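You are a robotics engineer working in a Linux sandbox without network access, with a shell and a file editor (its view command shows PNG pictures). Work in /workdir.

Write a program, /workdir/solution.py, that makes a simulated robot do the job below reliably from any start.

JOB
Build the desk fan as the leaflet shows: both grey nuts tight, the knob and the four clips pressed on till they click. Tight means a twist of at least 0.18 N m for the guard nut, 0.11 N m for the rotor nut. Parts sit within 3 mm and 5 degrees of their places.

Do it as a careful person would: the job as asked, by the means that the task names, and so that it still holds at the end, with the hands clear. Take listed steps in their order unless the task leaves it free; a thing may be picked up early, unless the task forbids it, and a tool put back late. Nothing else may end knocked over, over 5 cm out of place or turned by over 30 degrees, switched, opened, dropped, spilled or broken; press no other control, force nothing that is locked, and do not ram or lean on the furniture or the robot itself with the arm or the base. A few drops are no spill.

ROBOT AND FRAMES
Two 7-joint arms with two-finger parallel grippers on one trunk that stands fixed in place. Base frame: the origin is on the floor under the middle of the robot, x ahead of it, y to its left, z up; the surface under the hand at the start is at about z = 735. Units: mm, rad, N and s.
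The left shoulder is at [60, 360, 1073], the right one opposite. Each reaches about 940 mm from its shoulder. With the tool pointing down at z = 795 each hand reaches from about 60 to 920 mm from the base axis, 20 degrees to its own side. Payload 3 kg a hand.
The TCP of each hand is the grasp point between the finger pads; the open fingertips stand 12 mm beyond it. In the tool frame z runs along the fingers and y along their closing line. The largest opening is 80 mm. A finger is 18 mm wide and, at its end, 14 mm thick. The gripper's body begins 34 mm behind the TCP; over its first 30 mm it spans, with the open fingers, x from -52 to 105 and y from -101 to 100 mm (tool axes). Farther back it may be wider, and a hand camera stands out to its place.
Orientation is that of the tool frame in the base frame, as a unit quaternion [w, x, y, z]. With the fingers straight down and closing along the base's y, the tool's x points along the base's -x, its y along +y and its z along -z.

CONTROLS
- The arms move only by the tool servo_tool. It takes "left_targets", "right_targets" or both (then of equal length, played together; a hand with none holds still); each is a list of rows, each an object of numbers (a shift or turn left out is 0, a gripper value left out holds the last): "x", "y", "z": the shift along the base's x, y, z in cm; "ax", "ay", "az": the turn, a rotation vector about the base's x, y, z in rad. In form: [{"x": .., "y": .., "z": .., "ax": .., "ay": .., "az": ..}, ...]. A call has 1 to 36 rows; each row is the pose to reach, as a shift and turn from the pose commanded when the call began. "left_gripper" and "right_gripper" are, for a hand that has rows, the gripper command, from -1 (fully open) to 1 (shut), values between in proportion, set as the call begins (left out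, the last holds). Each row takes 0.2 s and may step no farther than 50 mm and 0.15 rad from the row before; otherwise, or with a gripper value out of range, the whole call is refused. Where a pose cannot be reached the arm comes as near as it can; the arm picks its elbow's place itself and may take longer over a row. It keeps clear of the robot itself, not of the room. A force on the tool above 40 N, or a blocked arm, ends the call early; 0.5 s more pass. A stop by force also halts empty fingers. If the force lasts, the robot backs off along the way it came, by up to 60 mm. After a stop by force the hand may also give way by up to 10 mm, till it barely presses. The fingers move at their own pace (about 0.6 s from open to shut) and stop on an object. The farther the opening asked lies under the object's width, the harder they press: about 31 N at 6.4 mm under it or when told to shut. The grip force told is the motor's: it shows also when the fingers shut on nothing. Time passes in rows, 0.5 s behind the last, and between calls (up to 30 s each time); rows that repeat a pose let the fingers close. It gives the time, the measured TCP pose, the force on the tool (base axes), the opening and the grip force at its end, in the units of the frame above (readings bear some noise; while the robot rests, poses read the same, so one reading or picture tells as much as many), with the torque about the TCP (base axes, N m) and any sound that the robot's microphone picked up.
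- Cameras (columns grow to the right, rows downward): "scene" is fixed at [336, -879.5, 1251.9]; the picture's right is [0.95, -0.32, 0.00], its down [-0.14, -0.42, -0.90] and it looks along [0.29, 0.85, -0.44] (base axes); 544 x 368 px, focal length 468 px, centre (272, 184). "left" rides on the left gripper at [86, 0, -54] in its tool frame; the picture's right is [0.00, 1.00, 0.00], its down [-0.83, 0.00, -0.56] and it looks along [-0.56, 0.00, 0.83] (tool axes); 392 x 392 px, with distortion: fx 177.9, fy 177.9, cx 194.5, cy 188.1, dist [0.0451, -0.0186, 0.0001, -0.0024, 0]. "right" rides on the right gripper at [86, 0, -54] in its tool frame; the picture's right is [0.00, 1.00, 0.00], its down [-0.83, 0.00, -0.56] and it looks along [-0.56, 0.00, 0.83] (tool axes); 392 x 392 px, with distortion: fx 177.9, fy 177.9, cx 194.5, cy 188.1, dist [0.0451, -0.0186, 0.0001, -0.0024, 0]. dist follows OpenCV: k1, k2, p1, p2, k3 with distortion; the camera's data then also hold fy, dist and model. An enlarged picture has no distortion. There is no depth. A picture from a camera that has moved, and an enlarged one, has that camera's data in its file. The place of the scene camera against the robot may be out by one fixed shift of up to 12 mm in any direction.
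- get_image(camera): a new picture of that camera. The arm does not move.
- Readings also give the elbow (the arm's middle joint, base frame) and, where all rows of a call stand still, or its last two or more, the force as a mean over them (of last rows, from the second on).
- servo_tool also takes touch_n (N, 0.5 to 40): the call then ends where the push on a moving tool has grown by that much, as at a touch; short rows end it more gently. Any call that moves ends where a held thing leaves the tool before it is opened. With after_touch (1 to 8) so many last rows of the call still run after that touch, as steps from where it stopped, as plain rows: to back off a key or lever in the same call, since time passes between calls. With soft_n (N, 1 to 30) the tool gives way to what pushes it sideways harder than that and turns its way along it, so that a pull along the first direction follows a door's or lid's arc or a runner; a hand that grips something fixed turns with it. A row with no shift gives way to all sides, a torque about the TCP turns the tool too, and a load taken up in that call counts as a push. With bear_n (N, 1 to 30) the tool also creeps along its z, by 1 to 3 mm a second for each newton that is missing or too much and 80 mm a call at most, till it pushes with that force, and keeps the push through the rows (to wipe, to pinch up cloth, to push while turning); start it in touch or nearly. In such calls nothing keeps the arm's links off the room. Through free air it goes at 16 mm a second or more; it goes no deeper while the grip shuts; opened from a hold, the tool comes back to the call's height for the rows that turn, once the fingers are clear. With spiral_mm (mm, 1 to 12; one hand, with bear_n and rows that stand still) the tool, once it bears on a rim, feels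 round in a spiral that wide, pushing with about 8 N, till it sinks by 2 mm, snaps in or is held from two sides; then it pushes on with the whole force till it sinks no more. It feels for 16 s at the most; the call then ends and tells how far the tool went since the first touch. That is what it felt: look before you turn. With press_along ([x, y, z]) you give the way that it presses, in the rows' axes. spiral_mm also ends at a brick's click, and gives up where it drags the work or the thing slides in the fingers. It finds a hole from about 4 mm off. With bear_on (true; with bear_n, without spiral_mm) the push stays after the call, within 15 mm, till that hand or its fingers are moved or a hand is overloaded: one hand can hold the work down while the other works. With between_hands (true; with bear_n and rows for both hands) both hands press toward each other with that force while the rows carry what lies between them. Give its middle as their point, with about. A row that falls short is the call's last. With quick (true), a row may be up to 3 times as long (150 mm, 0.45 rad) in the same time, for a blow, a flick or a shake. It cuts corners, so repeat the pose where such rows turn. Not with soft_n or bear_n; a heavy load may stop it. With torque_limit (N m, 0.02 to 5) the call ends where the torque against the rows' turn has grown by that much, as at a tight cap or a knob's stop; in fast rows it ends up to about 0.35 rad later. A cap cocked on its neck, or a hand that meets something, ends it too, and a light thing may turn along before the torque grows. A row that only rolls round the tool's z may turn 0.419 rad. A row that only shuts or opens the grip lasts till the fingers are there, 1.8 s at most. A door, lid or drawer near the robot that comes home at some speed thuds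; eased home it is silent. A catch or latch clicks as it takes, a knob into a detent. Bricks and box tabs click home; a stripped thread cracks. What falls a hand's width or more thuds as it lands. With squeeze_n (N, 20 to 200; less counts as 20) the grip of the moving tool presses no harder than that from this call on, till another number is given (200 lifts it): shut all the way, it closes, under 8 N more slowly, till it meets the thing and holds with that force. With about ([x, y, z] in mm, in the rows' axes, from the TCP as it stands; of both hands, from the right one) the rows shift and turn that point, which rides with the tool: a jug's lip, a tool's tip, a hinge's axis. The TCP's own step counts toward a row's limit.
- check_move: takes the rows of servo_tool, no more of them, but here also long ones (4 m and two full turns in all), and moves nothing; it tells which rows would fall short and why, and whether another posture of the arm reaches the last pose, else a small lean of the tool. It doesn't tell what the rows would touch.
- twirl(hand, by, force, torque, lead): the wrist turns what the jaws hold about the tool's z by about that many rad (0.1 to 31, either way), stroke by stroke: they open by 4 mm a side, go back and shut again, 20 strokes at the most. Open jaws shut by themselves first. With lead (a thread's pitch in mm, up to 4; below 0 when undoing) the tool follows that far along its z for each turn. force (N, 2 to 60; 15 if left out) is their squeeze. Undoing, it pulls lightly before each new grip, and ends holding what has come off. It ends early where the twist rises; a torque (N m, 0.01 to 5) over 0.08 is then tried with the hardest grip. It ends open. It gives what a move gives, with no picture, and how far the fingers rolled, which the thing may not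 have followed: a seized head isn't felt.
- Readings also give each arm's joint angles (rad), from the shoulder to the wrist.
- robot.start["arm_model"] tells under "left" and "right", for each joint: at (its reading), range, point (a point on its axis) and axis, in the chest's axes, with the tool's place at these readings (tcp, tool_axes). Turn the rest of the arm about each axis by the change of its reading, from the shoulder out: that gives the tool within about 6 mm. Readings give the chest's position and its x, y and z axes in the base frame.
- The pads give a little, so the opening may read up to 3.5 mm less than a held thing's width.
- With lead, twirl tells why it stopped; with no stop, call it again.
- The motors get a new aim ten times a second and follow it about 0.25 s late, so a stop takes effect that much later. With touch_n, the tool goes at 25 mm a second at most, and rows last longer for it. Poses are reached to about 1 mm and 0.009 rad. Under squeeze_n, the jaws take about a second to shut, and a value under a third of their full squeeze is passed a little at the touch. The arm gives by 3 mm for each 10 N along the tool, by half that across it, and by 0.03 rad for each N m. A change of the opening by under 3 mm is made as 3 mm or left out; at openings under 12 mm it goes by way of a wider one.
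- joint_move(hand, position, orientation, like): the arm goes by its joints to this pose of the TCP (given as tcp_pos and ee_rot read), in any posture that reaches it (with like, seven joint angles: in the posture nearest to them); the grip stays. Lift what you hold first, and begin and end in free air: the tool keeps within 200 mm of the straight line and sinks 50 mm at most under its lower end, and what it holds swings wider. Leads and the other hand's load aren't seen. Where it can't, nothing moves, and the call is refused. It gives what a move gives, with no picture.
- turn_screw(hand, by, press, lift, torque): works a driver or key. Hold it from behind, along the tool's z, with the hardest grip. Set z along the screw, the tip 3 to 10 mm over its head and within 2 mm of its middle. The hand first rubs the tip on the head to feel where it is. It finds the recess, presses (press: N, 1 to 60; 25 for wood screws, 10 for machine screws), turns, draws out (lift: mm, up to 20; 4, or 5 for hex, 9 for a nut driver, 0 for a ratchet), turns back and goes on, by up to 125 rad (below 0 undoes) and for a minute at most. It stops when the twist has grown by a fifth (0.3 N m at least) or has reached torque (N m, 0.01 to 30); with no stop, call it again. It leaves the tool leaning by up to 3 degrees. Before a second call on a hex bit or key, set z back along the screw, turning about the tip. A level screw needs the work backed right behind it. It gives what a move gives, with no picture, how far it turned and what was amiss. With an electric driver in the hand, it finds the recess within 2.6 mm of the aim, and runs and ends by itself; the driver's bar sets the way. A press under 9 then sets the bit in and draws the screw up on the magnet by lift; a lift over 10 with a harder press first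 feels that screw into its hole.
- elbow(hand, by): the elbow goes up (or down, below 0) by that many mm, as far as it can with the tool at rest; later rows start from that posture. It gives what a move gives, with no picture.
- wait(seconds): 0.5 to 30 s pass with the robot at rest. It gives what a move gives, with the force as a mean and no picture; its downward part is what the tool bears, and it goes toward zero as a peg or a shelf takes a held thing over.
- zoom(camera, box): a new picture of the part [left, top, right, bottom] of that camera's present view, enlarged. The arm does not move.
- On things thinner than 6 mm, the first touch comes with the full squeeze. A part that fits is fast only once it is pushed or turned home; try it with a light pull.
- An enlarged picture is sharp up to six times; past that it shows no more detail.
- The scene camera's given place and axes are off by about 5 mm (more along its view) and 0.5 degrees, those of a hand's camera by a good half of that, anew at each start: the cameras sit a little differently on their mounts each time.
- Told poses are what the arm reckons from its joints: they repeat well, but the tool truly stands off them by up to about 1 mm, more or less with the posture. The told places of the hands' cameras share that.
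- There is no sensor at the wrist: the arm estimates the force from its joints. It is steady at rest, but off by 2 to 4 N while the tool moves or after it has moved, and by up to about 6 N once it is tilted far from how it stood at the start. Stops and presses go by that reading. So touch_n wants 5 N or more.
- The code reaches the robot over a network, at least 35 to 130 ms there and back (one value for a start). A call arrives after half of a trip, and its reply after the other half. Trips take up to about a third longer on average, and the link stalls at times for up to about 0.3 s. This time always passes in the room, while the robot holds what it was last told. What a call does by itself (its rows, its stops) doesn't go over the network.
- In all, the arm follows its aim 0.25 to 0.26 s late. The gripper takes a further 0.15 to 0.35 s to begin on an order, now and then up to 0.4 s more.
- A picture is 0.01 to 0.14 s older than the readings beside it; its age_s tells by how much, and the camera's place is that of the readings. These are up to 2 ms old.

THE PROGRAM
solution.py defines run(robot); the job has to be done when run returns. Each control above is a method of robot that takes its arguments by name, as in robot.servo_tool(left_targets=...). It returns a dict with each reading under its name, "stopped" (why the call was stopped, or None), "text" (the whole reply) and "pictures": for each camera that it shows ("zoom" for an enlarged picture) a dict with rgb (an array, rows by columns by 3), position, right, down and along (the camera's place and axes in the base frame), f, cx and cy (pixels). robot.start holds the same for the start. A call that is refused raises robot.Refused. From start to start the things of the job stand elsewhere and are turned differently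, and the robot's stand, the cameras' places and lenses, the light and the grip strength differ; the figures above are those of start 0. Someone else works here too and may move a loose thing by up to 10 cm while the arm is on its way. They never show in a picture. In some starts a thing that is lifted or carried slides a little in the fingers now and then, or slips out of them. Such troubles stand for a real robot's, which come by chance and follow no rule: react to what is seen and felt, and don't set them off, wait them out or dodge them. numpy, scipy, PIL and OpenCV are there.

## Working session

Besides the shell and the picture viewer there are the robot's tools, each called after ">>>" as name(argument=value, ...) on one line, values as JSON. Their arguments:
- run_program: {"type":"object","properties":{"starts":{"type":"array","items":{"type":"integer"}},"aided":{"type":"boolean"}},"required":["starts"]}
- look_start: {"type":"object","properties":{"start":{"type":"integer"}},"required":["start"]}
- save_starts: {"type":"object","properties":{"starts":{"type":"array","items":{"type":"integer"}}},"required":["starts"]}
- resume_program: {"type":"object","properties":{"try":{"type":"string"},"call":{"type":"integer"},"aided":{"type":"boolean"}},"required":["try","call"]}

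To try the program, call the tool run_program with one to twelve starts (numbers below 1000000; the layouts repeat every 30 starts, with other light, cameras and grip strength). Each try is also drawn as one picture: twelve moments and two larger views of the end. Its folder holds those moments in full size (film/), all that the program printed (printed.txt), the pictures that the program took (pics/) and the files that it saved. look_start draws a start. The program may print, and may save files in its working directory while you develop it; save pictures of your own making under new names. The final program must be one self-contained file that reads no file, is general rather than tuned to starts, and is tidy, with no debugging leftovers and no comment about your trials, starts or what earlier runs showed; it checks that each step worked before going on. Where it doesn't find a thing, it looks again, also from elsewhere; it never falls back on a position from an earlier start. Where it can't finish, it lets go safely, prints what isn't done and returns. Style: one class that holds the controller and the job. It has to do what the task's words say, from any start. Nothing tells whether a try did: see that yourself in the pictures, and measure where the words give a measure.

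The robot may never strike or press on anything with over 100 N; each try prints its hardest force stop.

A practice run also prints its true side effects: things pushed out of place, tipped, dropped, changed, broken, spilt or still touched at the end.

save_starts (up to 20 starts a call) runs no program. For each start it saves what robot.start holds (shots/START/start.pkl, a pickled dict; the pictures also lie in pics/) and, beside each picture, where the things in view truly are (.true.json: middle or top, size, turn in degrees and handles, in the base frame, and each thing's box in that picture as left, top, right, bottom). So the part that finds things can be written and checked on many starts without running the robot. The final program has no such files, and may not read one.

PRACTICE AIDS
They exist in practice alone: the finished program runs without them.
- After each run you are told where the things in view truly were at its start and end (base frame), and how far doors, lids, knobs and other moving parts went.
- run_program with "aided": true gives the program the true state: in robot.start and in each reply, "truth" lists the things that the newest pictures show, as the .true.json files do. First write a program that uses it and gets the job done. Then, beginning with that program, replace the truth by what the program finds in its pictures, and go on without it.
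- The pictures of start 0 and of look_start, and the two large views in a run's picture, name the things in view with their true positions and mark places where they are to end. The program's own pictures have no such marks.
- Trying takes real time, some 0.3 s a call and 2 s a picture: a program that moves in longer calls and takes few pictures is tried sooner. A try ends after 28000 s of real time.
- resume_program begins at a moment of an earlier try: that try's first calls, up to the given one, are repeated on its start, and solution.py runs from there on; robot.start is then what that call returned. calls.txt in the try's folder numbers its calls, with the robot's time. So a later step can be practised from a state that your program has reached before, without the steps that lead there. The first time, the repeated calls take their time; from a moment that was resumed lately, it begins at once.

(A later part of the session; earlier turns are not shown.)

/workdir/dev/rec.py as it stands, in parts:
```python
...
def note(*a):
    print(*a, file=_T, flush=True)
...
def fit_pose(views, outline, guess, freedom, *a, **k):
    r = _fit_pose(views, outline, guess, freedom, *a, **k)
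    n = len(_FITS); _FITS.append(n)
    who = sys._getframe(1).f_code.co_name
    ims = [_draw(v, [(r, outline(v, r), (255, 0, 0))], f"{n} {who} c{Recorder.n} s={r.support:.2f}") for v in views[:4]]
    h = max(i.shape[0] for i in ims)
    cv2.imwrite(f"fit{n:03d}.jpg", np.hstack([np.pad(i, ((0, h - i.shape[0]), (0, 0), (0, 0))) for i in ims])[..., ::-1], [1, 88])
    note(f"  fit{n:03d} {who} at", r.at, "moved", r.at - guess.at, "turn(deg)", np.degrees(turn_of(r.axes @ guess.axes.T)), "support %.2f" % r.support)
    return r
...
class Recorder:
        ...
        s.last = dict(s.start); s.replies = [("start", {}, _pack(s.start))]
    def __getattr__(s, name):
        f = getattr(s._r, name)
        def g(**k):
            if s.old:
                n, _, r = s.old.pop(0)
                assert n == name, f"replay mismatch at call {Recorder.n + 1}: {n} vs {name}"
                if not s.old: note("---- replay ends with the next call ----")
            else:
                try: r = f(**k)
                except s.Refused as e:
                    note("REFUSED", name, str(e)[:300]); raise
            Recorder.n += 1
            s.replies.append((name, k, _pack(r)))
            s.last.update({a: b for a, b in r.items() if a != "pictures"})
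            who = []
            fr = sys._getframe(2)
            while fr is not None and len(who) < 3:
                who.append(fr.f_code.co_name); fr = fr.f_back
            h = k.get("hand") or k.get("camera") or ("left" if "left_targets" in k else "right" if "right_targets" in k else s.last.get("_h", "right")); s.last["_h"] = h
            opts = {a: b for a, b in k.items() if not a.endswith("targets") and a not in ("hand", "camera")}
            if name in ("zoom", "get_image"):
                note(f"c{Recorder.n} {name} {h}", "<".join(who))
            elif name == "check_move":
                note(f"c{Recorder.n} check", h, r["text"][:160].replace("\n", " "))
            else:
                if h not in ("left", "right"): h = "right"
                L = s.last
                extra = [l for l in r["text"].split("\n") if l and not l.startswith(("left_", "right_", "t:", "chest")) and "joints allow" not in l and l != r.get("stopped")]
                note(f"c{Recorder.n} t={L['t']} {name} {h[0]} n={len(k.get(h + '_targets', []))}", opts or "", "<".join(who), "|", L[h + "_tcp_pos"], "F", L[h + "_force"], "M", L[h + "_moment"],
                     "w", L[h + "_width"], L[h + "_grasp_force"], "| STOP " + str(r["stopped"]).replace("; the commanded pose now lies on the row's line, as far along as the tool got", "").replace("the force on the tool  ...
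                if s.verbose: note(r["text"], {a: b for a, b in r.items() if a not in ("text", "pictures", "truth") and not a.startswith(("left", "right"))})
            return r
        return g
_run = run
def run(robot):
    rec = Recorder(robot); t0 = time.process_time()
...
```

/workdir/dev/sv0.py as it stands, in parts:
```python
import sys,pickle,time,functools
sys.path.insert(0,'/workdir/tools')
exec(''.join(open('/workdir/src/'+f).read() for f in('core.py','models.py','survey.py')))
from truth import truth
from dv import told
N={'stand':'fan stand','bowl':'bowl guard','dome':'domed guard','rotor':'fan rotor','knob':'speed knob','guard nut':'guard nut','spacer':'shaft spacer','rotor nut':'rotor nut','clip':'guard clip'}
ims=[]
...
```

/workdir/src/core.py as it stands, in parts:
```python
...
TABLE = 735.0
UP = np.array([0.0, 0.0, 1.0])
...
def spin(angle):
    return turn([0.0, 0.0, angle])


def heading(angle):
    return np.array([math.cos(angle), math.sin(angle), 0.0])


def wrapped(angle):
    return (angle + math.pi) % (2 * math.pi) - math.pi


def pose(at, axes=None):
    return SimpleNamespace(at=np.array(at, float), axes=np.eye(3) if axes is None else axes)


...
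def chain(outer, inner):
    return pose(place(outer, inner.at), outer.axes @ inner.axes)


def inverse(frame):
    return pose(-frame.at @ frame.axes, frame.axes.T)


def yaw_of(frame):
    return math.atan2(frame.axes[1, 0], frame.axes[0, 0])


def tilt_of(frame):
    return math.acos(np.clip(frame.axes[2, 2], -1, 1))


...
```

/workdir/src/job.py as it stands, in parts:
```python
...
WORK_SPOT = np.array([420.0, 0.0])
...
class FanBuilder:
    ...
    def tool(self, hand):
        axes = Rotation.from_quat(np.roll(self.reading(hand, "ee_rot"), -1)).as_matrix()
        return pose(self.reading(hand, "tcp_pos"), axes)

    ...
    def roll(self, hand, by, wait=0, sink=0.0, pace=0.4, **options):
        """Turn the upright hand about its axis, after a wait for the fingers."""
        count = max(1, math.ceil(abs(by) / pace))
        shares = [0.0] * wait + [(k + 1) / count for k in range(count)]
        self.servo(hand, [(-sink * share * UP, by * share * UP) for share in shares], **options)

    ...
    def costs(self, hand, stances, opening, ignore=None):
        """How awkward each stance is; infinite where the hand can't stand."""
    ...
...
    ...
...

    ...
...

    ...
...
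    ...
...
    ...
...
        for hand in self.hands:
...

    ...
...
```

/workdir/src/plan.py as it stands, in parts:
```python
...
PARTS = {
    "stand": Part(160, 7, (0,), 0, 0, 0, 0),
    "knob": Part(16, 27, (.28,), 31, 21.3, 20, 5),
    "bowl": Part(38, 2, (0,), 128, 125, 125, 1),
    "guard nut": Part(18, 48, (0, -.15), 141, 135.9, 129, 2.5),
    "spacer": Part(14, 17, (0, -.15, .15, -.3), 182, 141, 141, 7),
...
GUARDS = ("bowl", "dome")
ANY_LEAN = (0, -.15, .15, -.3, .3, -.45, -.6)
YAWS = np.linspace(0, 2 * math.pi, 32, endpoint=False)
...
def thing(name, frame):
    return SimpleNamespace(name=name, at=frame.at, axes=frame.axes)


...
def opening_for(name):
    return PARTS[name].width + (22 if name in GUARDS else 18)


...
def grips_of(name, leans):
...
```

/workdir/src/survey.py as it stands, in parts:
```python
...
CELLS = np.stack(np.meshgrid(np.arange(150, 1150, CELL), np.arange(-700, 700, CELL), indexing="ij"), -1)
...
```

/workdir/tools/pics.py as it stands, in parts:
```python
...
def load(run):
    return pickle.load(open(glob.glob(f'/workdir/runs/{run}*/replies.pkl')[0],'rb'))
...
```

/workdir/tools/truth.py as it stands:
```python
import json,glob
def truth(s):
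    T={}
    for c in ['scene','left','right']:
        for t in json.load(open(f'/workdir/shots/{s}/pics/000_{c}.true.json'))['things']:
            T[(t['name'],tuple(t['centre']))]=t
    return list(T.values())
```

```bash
            if np.linalg.norm(at - self.stand.at) < 6 and abs(change) < 0.1:
                return
            yaw = yaw_of(self.stand) + change
        self.stand = thing("stand", pose(at, spin(yaw)))

    def spot_parts(self, levels):
        """Find the parts that are still to be fitted, the large ones first.  Tells whether all were found."""
        self.loose, complete = [], True
        taken = np.zeros(CELLS.shape[:2], bool)
        for name in ("bowl", "dome", "rotor", "guard nut", "knob", "spacer", "rotor nut", "clip"):
            if not self.missing(name):
                continue
            scores, yaws = match(levels, name)
            for impostor in self.impostors:
                scores[cell_distances(impostor.at) < 10] *= 0.5 if impostor.name == name else 1.0
            for _ in range(self.missing(name)):
                cell = best_cell(np.where(taken, 0, scores))
                complete &= scores[cell] > (0.25 if radius_of(name) > 50 else 0.65)
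                if scores[cell] > (0.15 if radius_of(name) > 50 else 0.3):
                    self.loose.append(thing(name, pose([*CELLS[cell], TABLE], spin(yaws[cell]))))
                    for x, y, _, radius in discs_of(self.loose[-1]):
                        taken |= cell_distances(np.array([x, y])) < radius + 5
        return complete

    def free_spot(self, name, near, own=None):
        """A free place on the mat near a point, with room to work between it and the fan or the parts."""
        mat = self.mat | (cell_distances(place(own, [25, 0, 0])) < 100 if own else False)
        room = CELL * cv2.distanceTransform(mat.astype(np.uint8), cv2.DIST_L2, 5)
        cost = cell_distances(near) + 20 * np.maximum(0, radius_of(name) + (8 if own else 30) - room)
        for item in self.loose + ([] if own else [self.stand]):
            apart = radius_of(name) + radius_of(item.name)
            distances = cell_distances(item.at)
            cost += 20 * np.maximum(0, apart + 10 - distances) + 3 * np.maximum(0, apart + 60 - distances) * (apart < 150)
        return np.array([*CELLS[best_cell(-cost)], TABLE])

    def seat(self, name, peg=0):
        """The pose of a part when it is fitted."""
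        offset = {"knob": PIN * [1, 1, 0], "clip": PEGS[peg]}.get(name, np.zeros(3))
        return chain(self.stand, pose(offset + PARTS[name].seat * UP))

    def measure(self, views, name, guess, search=9.0):
        """The pose of a thing that stands on the mat about where guessed."""
        outline = outline_of(name, on_mat=True)
        turns = name in SYMMETRY
        if search:
            yaws = np.linspace(-.12, .12, 7) if turns else (0.0,)
            guess = search_pose(views, outline, guess, lattice((search, search, 0), 1.0), 1.0, yaws)
        reaches = (3, 2, 1.2, .8, .6) if name in GUARDS else (2, 1.2, .8, .5, .5)
        seen = fit_pose(views, outline, guess, [3, 3, 0.7 if turns else 1.5, 0, 0, .05 * turns], reaches)
        seen.at[2] = TABLE
        return seen

    def measure_fan(self, hand, yaw):
        """Take the stand's place anew, from straight above its shaft."""
        self.travel(hand, overlooking(self.stand.at, yaw, 300), rest=2)
        if self.missing("bowl") and not hand.holds:
            seen = self.measure(self.look_at(hand, "stand", self.stand), "stand", self.stand)
        else:
            outline, top = (head_outline if self.missing("bowl") else shaft_outline), self.stand
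            if not self.missing("rotor nut"):
                outline, top = outline_of("rotor nut"), self.seat("rotor nut")
            views = [self.look(hand, self.stand.at + 180 * UP, 20)]
            if self.missing("bowl"):
                views.append(self.look(hand, self.stand.at + 135 * UP, 42))
            seen = search_pose(views, outline, top, lattice((10, 10, 0), 0.7), 0.6)
            seen = fit_pose(views, outline, seen, [2, 2, .7, 0, 0, .02 * self.missing("bowl")], (1.5, 1, .7, .5, .5))
        if seen.support < 0.55:
            raise Trouble("the stand isn't where it was")
        self.stand = thing("stand", pose([*seen.at[:2], TABLE], seen.axes))

    def measure_pegs(self, hand):
        """Take the stand's yaw anew, from the tabs of the bowl on it."""
        self.measure_fan(hand, 0.0)
        self.travel(hand, overlooking(self.stand.at, 0.0, 385, short=45), rest=2)
        bowl = self.seat("bowl")
        wide = self.look(hand, bowl.at + 34 * UP, 125)
        bowl = search_pose([wide], tab_outline, bowl, lattice((1, 1, 0), 1.0), 1.5, np.arange(-1.2, .37, .02))
        views = [wide] + [self.look(hand, place(bowl, peg + 36 * UP), 24) for peg in PEGS]
        seen = fit_pose(views, rim_outline, bowl, [1, 1, 1, 0, 0, .05], (3, 2, 1.2, .8, .6))
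        if seen.support < 0.4:
            raise Trouble("the bowl's pegs can't be made out")
        self.stand.axes = seen.axes

    def measure_post(self, hand, name, peg, yaw):
        """The seat of the held part, from a fresh look at the post that it goes on."""
        seat = self.seat(name, peg)
        if name == "clip":
            self.travel(hand, overlooking(seat.at, yaw, 140), rest=2)
            views = [self.look(hand, seat.at, 18)]
            seen = search_pose(views, peg_in_eyelet_outline, seat, lattice((8, 8, 0), 0.5), 0.5)
            seen = fit_pose(views, peg_in_eyelet_outline, seen, [2, 2, 0, 0, 0, 0], (1, .7, .5))
            if seen.support < 0.5:
                raise Trouble("the peg isn't where it was")
            return fit_pose(views, peg_outline, seen, [.5, .5, 0, 0, 0, 0], (.6, .4, .4))
        if name == "knob":
            self.travel(hand, self.carrying(hand, pose(seat.at + 38 * UP, spin(yaw) @ self.held_axes(hand))), rest=2)
            views = [self.look(hand, place(self.stand, PIN), 16)]
            seen = search_pose(views, pin_outline, self.stand, lattice((3, 3, 0), 0.5), 0.6)
            seen = fit_pose(views, pin_outline, seen, [2, 2, 0, 0, 0, 0], (1.2, .8, .5, .5))
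            if seen.support < 0.45:
                raise Trouble("the pin isn't where it was")
            return pose(seat.at + seen.at - self.stand.at, seat.axes)
        if name != "dome":
            self.measure_fan(hand, yaw)
        return self.seat(name, peg)

    # Taking, carrying and putting down

    def held_axes(self, hand):
        """The axes of the held part when it is upright and the tool has no yaw."""
        return spin(-stance_of(hand, inverse(hand.holds))[5])

    def carrying(self, hand, frame):
        """The stance that puts the held part at this pose."""
        return stance_of(hand, chain(frame, inverse(hand.holds)))

    def viewpoints(self, item, stance):
        """Stances from which to measure a thing before it is gripped, the best first."""
        yaw = stance[5]
        if item.name not in ROUND or item.name == "dome":
            return [overlooking(item.at, yaw, height) for height in ((300,) if item.name == "stand" else (250, 330))]
        return [overlooking(item.at, yaw, height, 25) for height in (130, 190)] + [raised(stance, by) for by in (100, 60)]

    def plan_grip(self, item, leans):
        """The cost, hand and grip that suit a thing best."""
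        grips, opening, plans = grips_of(item.name, leans), opening_for(item.name), []
        for hand in self.hands:
            stances = [stance_of(hand, chain(item, grip)) for grip in grips]
            views = self.costs(hand, [self.viewpoints(item, stance)[0] for stance in stances], opening)
            costs = self.costs(hand, stances, opening, item) + np.minimum(0.3 * views, 15) + 3 * hand.parked
            plans.append((costs.min(), hand, grips[np.argmin(costs)]))
        return min(plans, key=lambda plan: plan[0])

    def find(self, hand, item, grip):
        """Measure a loose thing from above and from close by, and end over it."""
        name, opening = item.name, opening_for(item.name)
        stance = stance_of(hand, chain(item, grip))
        self.travel(hand, self.first_possible(hand, self.viewpoints(item, stance), opening), opening, rest=2)
        views = self.look_at(hand, name, item)
        seen = self.measure(views, name, item)
        if seen.support > 0.5:
            item.at, item.axes = seen.at, seen.axes
            over = 40 if name in ("stand", "bowl") else top_of(name) + 38 - grip.at[2]
            self.travel(hand, raised(stance_of(hand, chain(item, grip)), over), rest=2)
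            close = self.look_at(hand, name, item)
            seen = self.measure(close, name, item, search=0)
        if seen.support <= 0.5:
            self.impostors.append(item)
            raise Trouble(f"the {name} isn't where it was")
        seen = self.measure(views + close, name, item, search=0)
        item.at, item.axes = seen.at, seen.axes

    def grip(self, hand, item, grip):
        """Pick a thing up."""
        name = item.name
        self.find(hand, item, grip)
        stance = stance_of(hand, chain(item, grip))
        self.move(hand, raised(stance, 22), rest=0)
        if self.move(hand, stance, pace=5, rest=2, touch_n=12):
            raise Trouble(f"the fingers met something beside the {name}")
        held = chain(inverse(self.tool(hand)), item)
        self.stay(hand, 6, opening=0)
        if not -3 < self.reading(hand, "width") - PARTS[name].width < 3 or self.reading(hand, "width") < 1:
            raise Trouble(f"the fingers didn't close on the {name}")
        if name != "bowl":
            held.at[1] = 0.0
        hand.holds, hand.first_sight = thing(name, held), None
        if name == "stand":
            self.stand = None
        else:
            self.loose = [other for other in self.loose if other is not item]
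        if name in ROUND and name != "dome":
            hand.first_sight = self.see_held(hand)
        self.lift(hand, 25, pace=15)
        self.check_hold(hand)

    def see_held(self, hand):
        """Where the hand's camera sees the held part, in the tool's frame."""
        name = hand.holds.name
        views = self.look_at(hand, name, chain(self.tool(hand), hand.holds))
        guess = chain(views[0].tool, hand.holds)
        if name in GUARDS:
            seen = fit_pose(views, outline_of(name), guess, [2, 2, 2, .03, .03, .05], (3, 2, 1.2, .8, .6))
        else:
            seen = fit_pose(views, outline_of(name), guess, [1.5, 1.5, .05, .05, .05, 0], (2, 1.2, .8, .5, .5))
        if seen.support < 0.45:
            raise Trouble(f"the {name} sits badly in the fingers")
        return chain(inverse(views[0].tool), seen)

    def check_hold(self, hand):
        """Make sure that the held part is still where it is thought to be."""
        name = hand.holds.name
        if name in GUARDS:
            hand.holds = thing(name, self.see_held(hand))
        elif name != "stand":
            change = chain(inverse(hand.first_sight), self.see_held(hand))
            if np.linalg.norm(change.at) > 1.5 or tilt_of(change) > 0.08:
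                raise Trouble(f"the {name} has slid in the fingers")

    def plan_release(self, hand, at, yaws):
        """Of these yaws for the held part at a place: the pose that the hand can best give it."""
        frames = [pose(at, spin(yaw)) for yaw in yaws]
        stances = np.array([self.carrying(hand, frame) for frame in frames])
        costs = self.costs(hand, stances, opening_for(hand.holds.name)) + np.abs(stances[:, 5] - self.here(hand)[5])
        if not np.isfinite(costs.min()):
            raise Trouble(f"no room to put the {hand.holds.name} in its place")
        return frames[np.argmin(costs)]

    def release(self, hand):
        name, hand.holds = hand.holds.name, None
        self.stay(hand, 4, opening=opening_for(name))
        self.lift(hand, 50)

    def set_down(self, hand, at, yaws=YAWS):
        """Put the held thing on the mat."""
        name = hand.holds.name
        frame = self.plan_release(hand, at, yaws)
        stance = self.carrying(hand, frame)
        self.travel(hand, raised(stance, 18))
        self.move(hand, raised(stance, -2), pace=3, touch_n=7)
        if name == "stand":
            self.stand = thing(name, frame)
        else:
            self.loose.append(thing(name, frame))
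        self.release(hand)

    def handy_spot(self, hand, name):
        return self.free_spot(name, np.array([600.0, hand.side * 170.0]))

    def drag_rotor(self, item):
        """Draw the rotor toward the robot, with the fingertips on its hub."""
        plans = []
        for hand, way in itertools.product(self.hands, np.linspace(-1.2, 1.2, 13)):
            out = math.atan2(*(item.at - hand.shoulder)[1::-1])
            axes = spin(out + math.pi) @ turn([0, 0.8, 0]) @ DOWN
            start = stance_of(hand, pose(item.at + 37 * UP - 15 * heading(out), axes))
            pull = -min(130.0, np.linalg.norm((item.at - hand.shoulder)[:2]) - 690) * heading(out + way)
            path = item.at + np.linspace(0, 1, 8)[:, None] * pull
            room = min(np.linalg.norm(path - other.at, axis=1).min() - radius_of(other.name)
                       for other in [self.stand, *self.loose] if other is not item) - radius_of("rotor")
            stances = [start, start + [*pull, 0, 0, 0]]
            plans.append((self.costs(hand, stances, 0, item).max() + 20 * abs(way) + 3 * max(0, 15 - room), hand, stances, pull))
        cost, hand, (start, end), pull = min(plans, key=lambda plan: plan[0])
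        if not np.isfinite(cost):
            raise Trouble("the rotor is out of reach")
        self.travel(hand, raised(start, 45), opening=0, rest=3)
        seen = self.measure(self.look_at(hand, "rotor", item), "rotor", item)
        shift = np.array([*(seen.at - item.at), 0, 0, 0])
        if seen.support < 0.45 or not self.move(hand, raised(start + shift, -5), pace=4, touch_n=6):
            raise Trouble("the rotor isn't where it was")
        self.move(hand, self.here(hand) + end - start, pace=6, bear_n=6, press_along=[0, 0, -1])
        self.lift(hand, 40)
        self.survey()

    def take(self, name):
        """Pick up a part so that it can go on the fan; fetch it nearer first if it lies badly for that."""
        for _ in range(3):
            items = [item for item in self.loose if item.name == name]
            if not items:
                raise Trouble(f"the {name} isn't to be seen")
            plans = [(*self.plan_grip(item, PARTS[name].leans), item) for item in items]
            cost, hand, grip, item = min(plans, key=lambda plan: plan[0])
            if np.isfinite(cost):
                self.grip(hand, item, grip)
                return hand
            if name == "rotor":
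                self.drag_rotor(item)
                continue
            cost, hand, grip = self.plan_grip(item, ANY_LEAN)
            if not np.isfinite(cost):
                break
            self.grip(hand, item, grip)
            self.set_down(hand, self.handy_spot(hand, name))
        raise Trouble(f"no way to grip the {name}")

    # The steps of the leaflet

    def site_stand(self):
        """Carry the stand to free mat near the robot, where both hands have room round it."""
        if not self.stand:
            raise Trouble("the stand isn't to be seen")
        stand = self.stand
        spot = self.free_spot("stand", WORK_SPOT, stand)
        cost, hand, grip = self.plan_grip(stand, (0,))
        if np.linalg.norm(spot - stand.at) > 30 and np.isfinite(cost):
            yaws = self.roomy_yaws(spot)
            self.grip(hand, stand, grip)
            self.set_down(hand, spot, yaws)
        self.measure_fan(hand, self.here(hand)[5] if abs(self.here(hand)[5]) < 1.6 else 0.0)

    def roomy_yaws(self, spot):
        """The yaws of the stand at a spot that leave either hand the most room to fit the knob."""
        grip, costs = grip_pose("knob", math.pi, PARTS["knob"].leans[0]), 0
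        for hand in self.hands:
            stances = [stance_of(hand, chain(pose(spot + spin(yaw) @ (PIN - 10 * UP), spin(yaw)), grip)) for yaw in YAWS]
            costs = costs + np.minimum(self.costs(hand, stances, opening_for("knob"), self.stand), 200)
        return YAWS[costs <= np.sort(costs)[5] + 3]

    def lower_onto(self, hand, frame, part):
        """Lower the held part to its rest; tells whether it went onto its post."""
        def stance(z):
            return self.carrying(hand, pose([*frame.at[:2], TABLE + z], frame.axes))

        name = hand.holds.name
        self.move(hand, stance(part.entry + 3), pace=5, touch_n=8)
        self.move(hand, stance(part.entry + 2.5), pace=5)
        self.move(hand, stance(part.rest - (0.7 if name == "bowl" else 3)), pace=1.5 if part.entry - part.rest < 20 else 2.5,
                  rest=2, touch_n=7)
        held = self.see_held(hand) if name == "bowl" else hand.holds
        return chain(self.tool(hand), held).at[2] < TABLE + part.entry - part.fit

    def put_on(self, name, peg):
        """Take a part and lower it onto its post, feeling round for it if need be."""
        part = PARTS[name]
        hand = self.take(name)
        at = self.seat(name, peg).at + (part.rest - part.seat) * UP
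        frame = self.plan_release(hand, at, yaw_of(self.stand) + (YAWS[::8] if name in GUARDS else YAWS))
        stand_yaw, yaw = yaw_of(self.stand), self.carrying(hand, frame)[5]
        seat = self.measure_post(hand, name, peg, yaw)
        axes = spin(yaw_of(self.stand) - stand_yaw) @ frame.axes
        hover = {"knob": 50, "dome": 208}.get(name, 199)
        self.travel(hand, self.carrying(hand, pose([*seat.at[:2], TABLE + hover], axes)), rest=2)
        self.check_hold(hand)
        if name in GUARDS:
            self.move(hand, self.carrying(hand, pose([*seat.at[:2], TABLE + part.entry + 14], axes)), pace=5, rest=2, touch_n=8)
            self.check_hold(hand)
        for offset in SEEK:
            if self.lower_onto(hand, pose(seat.at + spin(yaw) @ [*offset, 0] * (0.8 if name == "bowl" else 1), axes), part):
                self.release(hand)
                return hand, seat
            self.lift(hand, 6, pace=4)
        raise Trouble(f"the {name} doesn't go on")

    def height_on_fan(self, hand, name, seat):
        """How far over its seat the hand's camera sees a part, or None if it isn't there."""
        part, outline = PARTS[name], outline_of(name)
        views = self.look_at(hand, name, pose(seat.at + (part.rest - part.seat) * UP, seat.axes))
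        seen = search_pose(views, outline, pose(seat.at + 4 * UP, seat.axes), lattice((0, 0, 8), 0.5), 0.8)
        tilt = .02 * (name in GUARDS)
        seen = fit_pose(views, outline, seen, [.5, .5, 3, tilt, tilt, tilt], (2, 1.2, .8, .5))
        return seen.at[2] - seat.at[2] if seen.support > 0.5 else None

    def hand_at(self, name, frame, leans):
        """The hand and stance that suit best for working on a part at this pose."""
        grips, plans = grips_of(name, leans), []
        for hand in self.hands:
            stances = np.array([stance_of(hand, chain(frame, grip)) for grip in grips])
            costs = self.costs(hand, stances, opening_for(name)) + np.abs(stances[:, 5] - self.here(hand)[5]) + 8 * hand.parked
            plans.append((costs.min(), hand, stances[np.argmin(costs)]))
        cost, hand, stance = min(plans, key=lambda plan: plan[0])
        if not np.isfinite(cost):
            raise Trouble(f"no room to work on the {name}")
        return hand, stance

    def press(self, name, seat):
        """Press a part home with the shut fingertips, till it clicks."""
        lean, top = PARTS[name].leans[0], seat.at + top_of(name) * UP
        hand, stance = self.hand_at(name, seat, (lean,))
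        stance[:3] = top + (12 * math.cos(lean) + 7 * math.sin(lean)) * UP + 12 * lean * heading(stance[5])
        self.travel(hand, raised(stance, 24), opening=0, rest=4)
        self.move(hand, raised(stance, -6), pace=3, touch_n=7)
        for force in (20, 26, 30, 30):
            if not self.snaps:
                self.stay(hand, 6, bear_n=force, press_along=[0, 0, -1])
        self.lift(hand, 40)
        if not self.snaps:
            raise Trouble(f"the {name} didn't click")

    def regrip_nut(self, hand, name, axis, room):
        """Open, turn the wrist back to leave this much room for turning, and centre on the nut."""
        stance = upright([*axis[:2], TABLE + (150.3 if name == "guard nut" else 188.5)], self.here(hand)[5])
        roll = hand.side * arm_state(hand, stance[None])[1][0]
        self.roll(hand, max(0.0, room - LAST_JOINT_SWING - roll), wait=3, opening=PARTS[name].width + 15)
        stance[5] = self.here(hand)[5]
        self.move(hand, stance, pace=8, touch_n=12)

    def tighten(self, hand, name, seat):
        """Run a nut down its thread, and twist it tight while bearing on it."""
        above = upright(seat.at + 70 * UP, self.here(hand)[5])
        self.travel(hand, above, opening=PARTS[name].width + 15)
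        for _ in range(7):
            self.regrip_nut(hand, name, seat.at, 4.8)
            self.roll(hand, -4.7, wait=6, sink=0.9, opening=0)
        self.regrip_nut(hand, name, seat.at, 3.0)
        reply = self.call("twirl", hand=hand.name, by=12, force=20, torque=0.08, lead=0.2)
        if "twist" not in (reply["stopped"] or ""):
            raise Trouble(f"the {name} doesn't come to its seat")
        for force in (8, 12, 16) if name == "guard nut" else (3, 6, 9):
            self.regrip_nut(hand, name, seat.at, 2.5)
            self.stay(hand, 5, opening=0)
            twists = []
            for _ in range(5):
                self.roll(hand, -0.12, pace=0.03, bear_n=force)
                twists.append(self.reading(hand, "moment")[2])
            self.stay(hand, 4, opening=PARTS[name].width + 15)
            self.lift(hand, 45 if np.mean(twists[1:]) > TIGHT[name] + 0.07 else 4)
            if np.mean(twists[1:]) > TIGHT[name] + 0.07:
                return
        raise Trouble(f"the {name} doesn't get tight")

    def fit(self, name, peg=0):
        """Put a part on the fan, unless it is there already, and make it fast."""
        part, height = PARTS[name], None
        if self.setbacks and not any(item.name == name for item in self.loose):
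            seat = self.seat(name, peg)
            hand, stance = self.hand_at(name, pose(seat.at + (part.rest - part.seat) * UP, seat.axes), part.leans[:1])
            self.travel(hand, raised(stance, 50), opening_for(name), rest=2)
            height = self.height_on_fan(hand, name, seat)
        if height is None:
            self.snaps = 0
            hand, seat = self.put_on(name, peg)
            height = self.height_on_fan(hand, name, seat)
        if height is None:
            raise Trouble(f"the {name} isn't on the fan")
        if name in ("knob", "clip"):
            self.press(name, seat)
        elif name in TIGHT:
            self.tighten(hand, name, seat)
        if name in (*TIGHT, "knob", "clip"):
            height = self.height_on_fan(hand, name, seat)
        if height is None or height > 2:
            raise Trouble(f"the {name} isn't down on its seat")
        self.fitted.append((name, peg))

    def prepare(self):
        for hand in self.hands:
            calibrated = self.calibrate(hand)
            self.park(hand)
            if not calibrated:
                self.calibrate(hand)
        self.survey()

    def check_pegs(self):
        self.measure_pegs(min(self.hands, key=lambda hand: hand.parked))

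    def let_go(self):
        """Leave both hands empty and clear of everything."""
        for hand in self.hands:
            if hand.parked:
                continue
            try:
                if hand.holds:
                    self.lift(hand, 30, pace=10)
                    self.set_down(hand, self.handy_spot(hand, hand.holds.name))
            except Trouble as trouble:
                print(f"While putting a part down: {trouble}.")
            hand.holds = None
            self.stay(hand, 4, opening=min(80.0, self.reading(hand, "width") + 16))
            self.lift(hand, 40, pace=15)

    def attempt(self, step, *arguments):
        """Do a step; after a setback look at the table anew and try again."""
        for self.setbacks in range(TRIES):
            try:
                if self.setbacks:
                    self.let_go()
                    self.survey()
                step(*arguments)
                return True
            except Trouble as trouble:
                print(f"Setback at {self.now['t']:.0f} s: {trouble}.")
        return False

    def build(self):
        steps = [("looking round", self.prepare), ("placing the stand", self.site_stand)]
        for name in ("knob", "bowl", "guard nut", "spacer", "rotor", "rotor nut", "dome"):
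            steps.append((name, self.fit, name))
            if name in TIGHT:
                steps.append(("finding the pegs", self.check_pegs))
        steps += [(f"clip {peg + 1}", self.fit, "clip", peg) for peg in range(4)]
        while steps and self.attempt(*steps[0][1:]):
            steps.pop(0)
        try:
            self.let_go()
            for hand in self.hands:
                self.park(hand)
        except Trouble as trouble:
            print(f"While clearing the hands: {trouble}.")
        print("Not done: " + ", ".join(step[0] for step in steps) + "." if steps else "The fan is built.")


def run(robot):
    FanBuilder(robot).build()
E
sed -i 's/^import functools$/import collections\nimport functools/' src/core.py
cat > mk.sh <<'E'
#!/bin/sh
cd /workdir; python build.py src/core.py src/models.py src/survey.py src/plan.py src/job.py "$@"
E
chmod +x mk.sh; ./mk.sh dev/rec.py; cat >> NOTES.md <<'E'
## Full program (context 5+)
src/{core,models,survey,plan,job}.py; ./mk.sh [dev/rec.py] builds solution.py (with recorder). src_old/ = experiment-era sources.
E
```

```text
built
```

```bash
cd /workdir; cat > dev/pl0.py <<'E'
import sys,pickle,time
sys.path.insert(0,'/workdir/tools')
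exec(''.join(open('/workdir/src/'+f+'.py').read() for f in('core','models','survey','plan','job')))
from truth import truth
N={'fan stand':'stand','bowl guard':'bowl','domed guard':'dome','fan rotor':'rotor','speed knob':'knob','guard nut':'guard nut','shaft spacer':'spacer','rotor nut':'rotor nut','guard clip':'clip'}
for s in range(30):
    t0=time.time()
    b=FanBuilder(SimpleNamespace(start=pickle.load(open(f'/workdir/shots/{s}/start.pkl','rb'))))
    for t in truth(s):
        if t['name'] not in N: continue
        n=N[t['name']];at=np.array([*t['centre'][:2],TABLE]);a=math.radians(t['yaw'])
        if n=='stand': b.stand=thing(n,pose(at-25*heading(a-math.pi/2),spin(a-math.pi/2)))
        else: b.loose.append(thing(n,pose(at,spin(a*(n in GUARDS)))))
    b.mat=(CELLS[...,0]>230)&(CELLS[...,1]<330)&(CELLS[...,1]>-380)
    spot=b.free_spot('stand',WORK_SPOT,b.stand);c,h,g=b.plan_grip(b.stand,(0,));yaws=b.roomy_yaws(spot)
    h.holds=thing('stand',inverse(g));b.now[h.name+'_tcp_pos']=chain(b.stand,g).at;b.stand=None
    f=b.plan_release(h,spot,yaws);b.stand=thing('stand',f);h.holds=None
    out=f"{s}: {spot[:2].astype(int)} {yaw_of(f):.1f} c{c:.0f}{h.name[0]}"
    for n,peg in [(n,0) for n in("knob","bowl","guard nut","spacer","rotor","rotor nut","dome")]+[('clip',k) for k in range(4)]:
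        c,h,g,it=min([(*b.plan_grip(i,PARTS[n].leans),i) for i in b.loose if i.name==n],key=lambda p:p[0])
        tag=''
        if not np.isfinite(c):
            c,h,g=b.plan_grip(it,ANY_LEAN);tag='F'
        lean=math.acos(-g.axes[2,2])
        out+=f" | {n[0]+n[-1]} {tag}{h.name[0]}{c:.0f}"+(f"/{lean:.2f}" if lean>.01 and n!='knob' else '')
        if tag: g=grips_of(n,PARTS[n].leans)[0]
        b.loose=[i for i in b.loose if i is not it];h.holds=thing(n,inverse(g));p=PARTS[n]
        try:
            f=b.plan_release(h,b.seat(n,peg).at+(p.rest-p.seat)*UP,yaw_of(b.stand)+(YAWS[::8] if n in GUARDS else YAWS))
            out+=" %.0f"%b.costs(h,[b.carrying(h,f)],opening_for(n))[0]
        except Trouble: out+=' XX'
        h.holds=None
        if n in('knob','clip'):
            try: b.hand_at(n,b.seat(n,peg),p.leans[:1])
            except Trouble: out+=' PP'
        b.fitted.append((n,peg))
    print(out.replace('0.','.').replace(' | ','|'),'%.0fs'%(time.time()-t0))
E
python dev/pl0.py
```

```text
Traceback (most recent call last):
  File "/workdir/dev/pl0.py", line 24, in <module>
    lean=math.acos(-g.axes[2,2])
ValueError: math domain error
```

```bash
cd /workdir; sed -i 's/math.acos(-g.axes\[2,2\])/math.acos(min(1,-g.axes[2,2]))/' dev/pl0.py; python dev/pl0.py
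```

```text
0: [ 352 -105] 2.7 c3r|kb r32 38|bl l3 11|gt r3 40|sr r3 49|rr l3 5|rt r3 0|de r3 0|cp r3 6|cp r3 6|cp r7 9|cp r9 28 2s
1: [ 347 -107] 3.1 c4r|kb l29 42|bl l3 11|gt r7 40|sr l3 55|rr l15 5|rt r4 0|de r3 0|cp r3 6|cp r6 6|cp r20/.15 14|cp l21/.30 27 2s
2: [400 -60] 2.6 c4r|kb r17 39|bl l3 9|gt r5 40|sr l13 52|rr l13 3|rt l3 3|de r3 0|cp r3 7|cp r3 6|cp r13 8|cp r29/.30 23 2s
3: [410  27] -2.6 c3l|kb l19 40|bl l3 9|gt r11 41|sr l3 49|rr l19/.15 6|rt r21/.15 7|de r3 1|cp r3 6|cp r3 7|cp r3 34|cp r3 11 2s
4: [420   0] 2.6 c3r|kb l25 35|bl l3 9|gt r3 40|sr l21/.15 53|rr Fl30/.30 0|rt r3 0|de r3 0|cp r3 7|cp r3 6|cp r10 9|cp r15 33 2s
5: [405 -35] 2.6 c4r|kb r23 39|bl l3 9|gt l4 42|sr l9 51|rr l7 2|rt r7 0|de r3 0|cp r3 7|cp l3 35|cp r3 8|cp r9 31 2s
6: [407  32] .4 c3l|kb l32 35|bl l3 10|gt r3 42|sr r7 51|rr l12 0|rt r9 2|de r3 2|cp r3 34|cp r3 13|cp r3 6|cp r25/.15 11 2s
7: [420   0] 2.6 c6r|kb r22 41|bl l3 9|gt r3 40|sr l3 49|rr l4 0|rt r3 0|de r3 0|cp r3 7|cp r3 6|cp r3 9|cp Fr36/.45 33 2s
8: [385  -7] -2.7 c3l|kb l35 40|bl l3 10|gt r13 40|sr l3 50|rr l8 0|rt r3 0|de r3 0|cp r3 6|cp r3 7|cp l6 6|cp r15 11 2s
9: [357 -20] -2.7 c3l|kb l20 41|bl l3 10|gt r12 40|sr l3 50|rr l3 1|rt r3 0|de r3 0|cp l3 34|cp r3 7|cp l9 6|cp l16/.15 11 2s
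10: [450 192] 2.7 c3r|kb r27 49|bl r3 16|gt l11 40|sr l16/.30 47|rr l21/.15 6|rt r9 10|de r3 10|cp r3 14|cp r3 11|cp r3 26|cp r3 45 2s
11: [392  90] -2.6 c3l|kb l21 39|bl l3 9|gt r3 45|sr l6 49|rr l7 0|rt r8 5|de r3 4|cp l3 29|cp r3 10|cp r3 38|cp r20/.15 19 2s
12: [420  -5] 2.6 c5r|kb l16 35|bl l3 9|gt r5 40|sr l15 49|rr l11 0|rt l23/.15 6|de r3 0|cp r3 7|cp r3 6|cp r12 9|cp l14 6 2s
13: [382 -17] 2.7 c6r|kb r14 39|bl l3 9|gt r14 40|sr r33/.30 47|rr l12 1|rt r30/.30 12|de r3 0|cp r3 7|cp r3 6|cp r6 9|cp r27/.30 24 2s
14: [420   0] 2.6 c4r|kb r34 41|bl l3 9|gt r12 40|sr l6 49|rr Fl55/.60 0|rt l13 0|de r3 0|cp r3 7|cp r3 6|cp r9 9|cp Fl54/.60 6 2s
15: [412  10] -2.6 c4l|kb l30 41|bl l3 9|gt r3 40|sr l10 49|rr l22/.15 6|rt r6 1|de r3 0|cp l3 33|cp r8 7|cp r10 34|cp l15 7 2s
16: [347  45] 2.7 c3l|kb l14 35|bl l3 9|gt r5 42|sr l15 49|rr l20/.15 6|rt r3 2|de r3 2|cp l8 28|cp r8 6|cp l9 7|cp r32/.30 28 2s
17: [347 -82] -2.7 c4l|kb r36 35|bl l3 9|gt r5 40|sr l3 53|rr l3 4|rt l3 4|de r5 0|cp r5 6|cp l8 14|cp l18 6|cp l24/.15 18 2s
18: [420   0] -2.6 c4l|kb l35 41|bl l3 9|gt l10 40|sr r19/.15 53|rr l4 0|rt r12 0|de r3 0|cp r3 6|cp l12 9|cp r13 33|cp Fr38/.45 9 2s
19: [387 -82] 2.6 c3r|kb l15 37|bl l3 10|gt l14 44|sr r7 49|rr l8 4|rt r22/.15 6|de r3 0|cp r3 7|cp r3 6|cp r3 8|cp l21/.15 11 2s
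20: [367 -47] -2.9 c6l|kb l15 41|bl l3 9|gt r3 40|sr l3 52|rr l11 3|rt l3 3|de r3 0|cp l3 35|cp r8 6|cp r9 30|cp r23/.15 15 2s
21: [ 362 -147] 2.6 c3r|kb l34 40|bl l3 13|gt r7 40|sr r13 49|rr l8 7|rt r3 0|de r3 0|cp r3 7|cp r3 6|cp r5 8|cp r27/.30 21 2s
22: [420   0] -2.6 c4l|kb l14 41|bl l3 9|gt r9 40|sr l3 49|rr l12 0|rt r5 0|de r3 1|cp r3 6|cp r3 7|cp r6 33|cp r20/.15 13 2s
23: [347  15] 2.7 c5r|kb l16 35|bl l3 9|gt l15 40|sr l6 49|rr l3 0|rt r4 1|de r3 1|cp r3 26|cp r11 6|cp r12 11|cp r30/.30 XX 2s
24: [362   0] -2.7 c8l|kb l21 40|bl l3 10|gt r5 40|sr r21/.15 53|rr l5 0|rt l21/.15 6|de r3 0|cp r3 6|cp r9 6|cp l28/.30 25|cp Fl36/.45 7 2s
25: [347  40] -.8 c24r|kb r15 35|bl l3 10|gt r14 42|sr r3 51|rr Flinf 0|rt r8 2|de r3 3|cp r3 9|cp r3 35|cp l6 28|cp l21/.15 17 2s
26: [420   0] 2.6 c5r|kb r18 41|bl l3 9|gt l20/.15 47|sr l15 49|rr l3 0|rt r3 0|de r3 0|cp r3 7|cp r6 6|cp r8 9|cp r21/.15 19 2s
27: [407 -10] 2.6 c5r|kb l26 35|bl l3 9|gt r3 40|sr l3 50|rr l23/.15 7|rt r10 0|de r3 0|cp r3 7|cp r3 6|cp r6 8|cp l19 6 2s
28: [355 -65] 2.7 c4r|kb r14 38|bl l3 9|gt r3 40|sr r6 49|rr l14 3|rt r14 0|de r3 0|cp r3 7|cp r3 6|cp r3 8|cp l5 6 2s
29: [420   0] -2.6 c4l|kb l17 41|bl l3 9|gt r6 40|sr r5 49|rr l6 0|rt l23/.15 6|de r3 1|cp r7 6|cp r9 7|cp r11 33|cp r21/.15 13 2s
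```

```bash
cd /workdir; python - <<'E'
t=open('dev/rec.py').read()
t=t.replace('''                note(f"c{Recorder.n} {name} {h}", "<".join(who))
''','''                note(f"c{Recorder.n} {name} {h}", "<".join(who)); s.truths(r, h)
''')
t=t.replace('''    def __getattr__(s, name):''','''    known = {}
    def truths(s, r, h):
        tcp = np.array(s.last[h + "_tcp_pos"]); R = Rotation.from_quat(np.roll(s.last[h + "_ee_rot"], -1)).as_matrix()
        for t in r.get("truth") or []:
            if not any(w in t["name"] for w in ("fan", "guard", "knob", "nut", "spacer")): continue
            c = np.array(t["centre"]); old = s.known.setdefault(t["name"], [])
            if any(np.abs(c - o[0]).max() < 1.5 and abs(t["tilt"] - o[1]) < 2 and abs(wrapped(math.radians(t["yaw"] - o[2]))) < .06 for o in old[-8:]): continue
            old.append((c, t["tilt"], t["yaw"]))
            if len(old) > (4 if "clip" in t["name"] else 1):
                note("    TRUE", t["name"], c.astype(int), "yaw", int(t["yaw"]), "tilt", t["tilt"], *(("rel", (c - tcp) @ R) if np.linalg.norm(c - tcp) < 95 and s.last[h + "_grasp_force"] > 5 else ()))
    def __getattr__(s, name):''')
t=t.replace("while fr is not None and len(who) < 3:\n                who.append(fr.f_code.co_name); fr = fr.f_back",
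"while fr is not None and len(who) < 3:\n                if fr.f_code.co_name not in ('servo', 'move', 'zoom', 'look', 'look_at', '<listcomp>', 'attempt', 'build', 'run', 'stay'): who.append(fr.f_code.co_name)\n                fr = fr.f_back")
t=t.replace('''    who = sys._getframe(1).f_code.co_name
''','''    who = sys._getframe(1).f_code.co_name + "<" + sys._getframe(2).f_code.co_name + " " + str(sys._getframe(1).f_locals.get("name", ""))
''')
t=t.replace('''_run = run
''','''_print = print
def print(*a):
    note("PRINT", *a); _print(*a)
_attempt = FanBuilder.attempt
def attempt(self, step, *a):
    note("==== STEP", step.__name__, *a, "t", self.now["t"]); return _attempt(self, step, *a)
FanBuilder.attempt = attempt
_survey = FanBuilder.survey
def survey(self):
    _survey(self)
    note("SURVEY", [(i.name, *i.at[:2].astype(int).tolist()) for i in [self.stand, *self.loose] if i])
FanBuilder.survey = survey
_check_hold = FanBuilder.see_held
def see_held(self, hand):
    r = _check_hold(self, hand)
    note("  HELD", hand.holds.name, r.at, "model", hand.holds.at, "tilt %.1f" % math.degrees(tilt_of(chain(inverse(hand.holds), r)))); return r
FanBuilder.see_held = see_held
_height = FanBuilder.height_on_fan
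def height_on_fan(self, hand, name, seat):
    r = _height(self, hand, name, seat); note("  HEIGHT", name, r); return r
FanBuilder.height_on_fan = height_on_fan
_lower = FanBuilder.lower_onto
def lower_onto(self, hand, frame, part):
    name = hand.holds.name; r = _lower(self, hand, frame, part)
    note("  LOWERED", name, r, chain(self.tool(hand), hand.holds).at - [*frame.at[:2], TABLE]); return r
FanBuilder.lower_onto = lower_onto
_run = run
''')
open('dev/rec.py','w').write(t)
E
./mk.sh dev/rec.py
```

```text
built
```

>>> run_program(starts=[4], aided=true)

```text
start 4: the program crashed; ended at 0 s after 0 calls; force stops 0; side effects: none; picture: runs/030_start4/film.png
truly, at the start (base frame, mm): fan stand middle [590.0, -73.0, 826.0], turned -98.0 degrees; bowl guard middle [618.0, 162.0, 760.0], turned -76.0 degrees; shaft spacer middle [785.0, 36.0, 739.0], turned 110.0 degrees; fan rotor middle [874.0, 218.0, 746.0], turned 45.0 degrees; domed guard middle [507.0, -276.0, 758.0], turned 152.0 degrees; speed knob middle [720.0, -5.0, 743.0], turned -129.0 degrees; guard nut middle [673.0, -287.0, 741.0], turned -68.0 degrees; rotor nut middle [735.0, -140.0, 743.0], turned -139.0 degrees; guard clip middle [807.0, -297.0, 744.0], turned -23.0 degrees; guard clip middle [745.0, -261.0, 744.0], turned 94.0 degrees; guard clip middle [658.0, -208.0, 744.0], turned -152.0 degrees; guard clip middle [783.0, -73.0, 744.0], turned -129.0 degrees; suitcase wheel middle [550.0, -449.0, 741.0], turned -90.0 degrees; suitcase wheel middle [636.0, -449.0, 741.0], turned -90.0 degrees; suitcase wheel middle [550.0, -535.0, 741.0], turned -90.0 degrees; suitcase wheel middle [636.0, -535.0, 741.0], turned -90.0 degrees
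truly, at the end (base frame, mm): fan stand middle [590.0, -73.0, 826.0], turned -98.0 degrees; bowl guard middle [618.0, 162.0, 760.0], turned -76.0 degrees; shaft spacer middle [785.0, 36.0, 739.0], turned 110.0 degrees; fan rotor middle [874.0, 218.0, 746.0], turned 45.0 degrees; domed guard middle [507.0, -276.0, 758.0], turned 152.0 degrees; speed knob middle [720.0, -5.0, 743.0], turned -129.0 degrees; guard nut middle [673.0, -287.0, 741.0], turned -68.0 degrees; rotor nut middle [735.0, -140.0, 743.0], turned -139.0 degrees; guard clip middle [807.0, -297.0, 744.0], turned -23.0 degrees; guard clip middle [745.0, -261.0, 744.0], turned 94.0 degrees; guard clip middle [658.0, -208.0, 744.0], turned -152.0 degrees; guard clip middle [783.0, -73.0, 744.0], turned -129.0 degrees; suitcase wheel middle [550.0, -449.0, 741.0], turned -90.0 degrees; suitcase wheel middle [636.0, -449.0, 741.0], turned -90.0 degrees; suitcase wheel middle [550.0, -535.0, 741.0], turned -90.0 degrees; suitcase wheel middle [636.0, -535.0, 741.0], turned -90.0 degrees
Traceback (most recent call last):
  File "solution.py", line 1494, in run
    _run(rec)
    ~~~~^^^^^
  File "solution.py", line 1377, in run
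    FanBuilder(robot).build()
    ~~~~~~~~~~~~~~~~~~~~~~~^^
  File "solution.py", line 1365, in build
    while steps and self.attempt(*steps[0][1:]):
                    ~~~~~~~~~~~~^^^^^^^^^^^^^^^
  File "solution.py", line 1469, in attempt
    note("==== STEP", step.__name__, *a, "t", self.now["t"]); return _attempt(self, step, *a)
    ~~~~^^^^^^^^^^^^^^^^^^^^^^^^^^^^^^^^^^^^^^^^^^^^^^^^^^^^
  File "solution.py", line 1387, in note
    print(*a, file=_T, flush=True)
    ~~~~~^^^^^^^^^^^^^^^^^^^^^^^^^
TypeError: print() got an unexpected keyword argument 'file'

During handling of the above exception, another exception occurred:

Traceback (most recent call last):
  File "solution.py", line 1496, in run
    note(traceback.format_exc()); print(traceback.format_exc()[-900:])
    ~~~~^^^^^^^^^^^^^^^^^^^^^^^^
  File "solution.py", line 1387, in note
    print(*a, file=_T, flush=True)
    ~~~~~^^^^^^^^^^^^^^^^^^^^^^^^^
TypeError: print() got an unexpected keyword argument 'file'
```

```bash
cd /workdir; sed -i 's/^    print(\*a, file=_T, flush=True)/    _T.write(" ".join(map(str, a)) + "\\n"); _T.flush()/' dev/rec.py; ./mk.sh dev/rec.py; python -m pyflakes solution.py 2>&1 | head; wc -l src/*.py
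```

```text
built
python3.13: No module named pyflakes
  237 src/core.py
  129 src/ctl.py
  724 src/job.py
  145 src/models.py
  150 src/plan.py
  113 src/survey.py
 1498 total
```

>>> run_program(starts=[12], aided=true)

```text
start 12: the program ran to its end; ended at 1548 s after 1078 calls; force stops 0; side effects: none; picture: runs/031_start12/film.png
truly, at the start (base frame, mm): fan stand middle [605.0, -12.0, 826.0], turned -98.0 degrees; bowl guard middle [532.0, 194.0, 760.0], turned -146.0 degrees; shaft spacer middle [762.0, 27.0, 739.0], turned 146.0 degrees; fan rotor middle [816.0, 290.0, 746.0], turned 75.0 degrees; domed guard middle [517.0, -232.0, 758.0], turned -106.0 degrees; speed knob middle [741.0, 111.0, 743.0], turned 111.0 degrees; guard nut middle [778.0, -291.0, 741.0], turned -28.0 degrees; rotor nut middle [806.0, 60.0, 743.0], turned -3.0 degrees; guard clip middle [690.0, -144.0, 744.0], turned -133.0 degrees; guard clip middle [650.0, -191.0, 744.0], turned 13.0 degrees; guard clip middle [806.0, 153.0, 744.0], turned -74.0 degrees; guard clip middle [764.0, -69.0, 744.0], turned -19.0 degrees; suitcase wheel middle [550.0, -399.0, 741.0], turned -90.0 degrees; suitcase wheel middle [636.0, -399.0, 741.0], turned -90.0 degrees; suitcase wheel middle [550.0, -485.0, 741.0], turned -90.0 degrees
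truly, at the end (base frame, mm): fan stand middle [394.0, 5.0, 826.0], turned -120.0 degrees; bowl guard middle [416.0, -7.0, 885.0], turned -121.0 degrees; shaft spacer middle [415.0, -7.0, 880.0], turned -109.0 degrees; fan rotor middle [419.0, -6.0, 896.0], turned 54.0 degrees; domed guard middle [517.0, -232.0, 758.0], turned -106.0 degrees; speed knob middle [348.0, 32.0, 763.0], turned 159.0 degrees; guard nut middle [415.0, -7.0, 870.0], turned -52.0 degrees; rotor nut middle [415.0, -7.0, 916.0], turned -54.0 degrees; guard clip middle [690.0, -144.0, 744.0], turned -133.0 degrees; guard clip middle [650.0, -191.0, 744.0], turned 13.0 degrees; guard clip middle [806.0, 153.0, 744.0], turned -74.0 degrees; guard clip middle [764.0, -69.0, 744.0], turned -19.0 degrees; folded teal t-shirt middle [508.0, 570.0, 766.0], turned -89.0 degrees; suitcase wheel middle [550.0, -399.0, 741.0], turned -90.0 degrees; suitcase wheel middle [550.0, -485.0, 741.0], turned -90.0 degrees; folded grey t-shirt middle [500.0, 562.0, 745.0], turned -91.0 degrees
Setback at 409 s: the spacer doesn't go on.
Setback at 527 s: the spacer doesn't go on.
Setback at 642 s: the spacer doesn't go on.
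Setback at 756 s: the spacer doesn't go on.
Setback at 844 s: the spacer slipped out of the fingers.
Setback at 1075 s: the rotor nut isn't down on its seat.
Setback at 1140 s: the rotor nut isn't where it was.
Setback at 1207 s: a pose was out of reach.
Setback at 1273 s: a pose was out of reach.
Setback at 1338 s: a pose was out of reach.
Setback at 1405 s: the rotor nut isn't where it was.
Setback at 1473 s: the rotor nut isn't where it was.
Setback at 1540 s: the rotor nut isn't where it was.
Not done: rotor nut, finding the pegs, dome, clip 1, clip 2, clip 3, clip 4.
```

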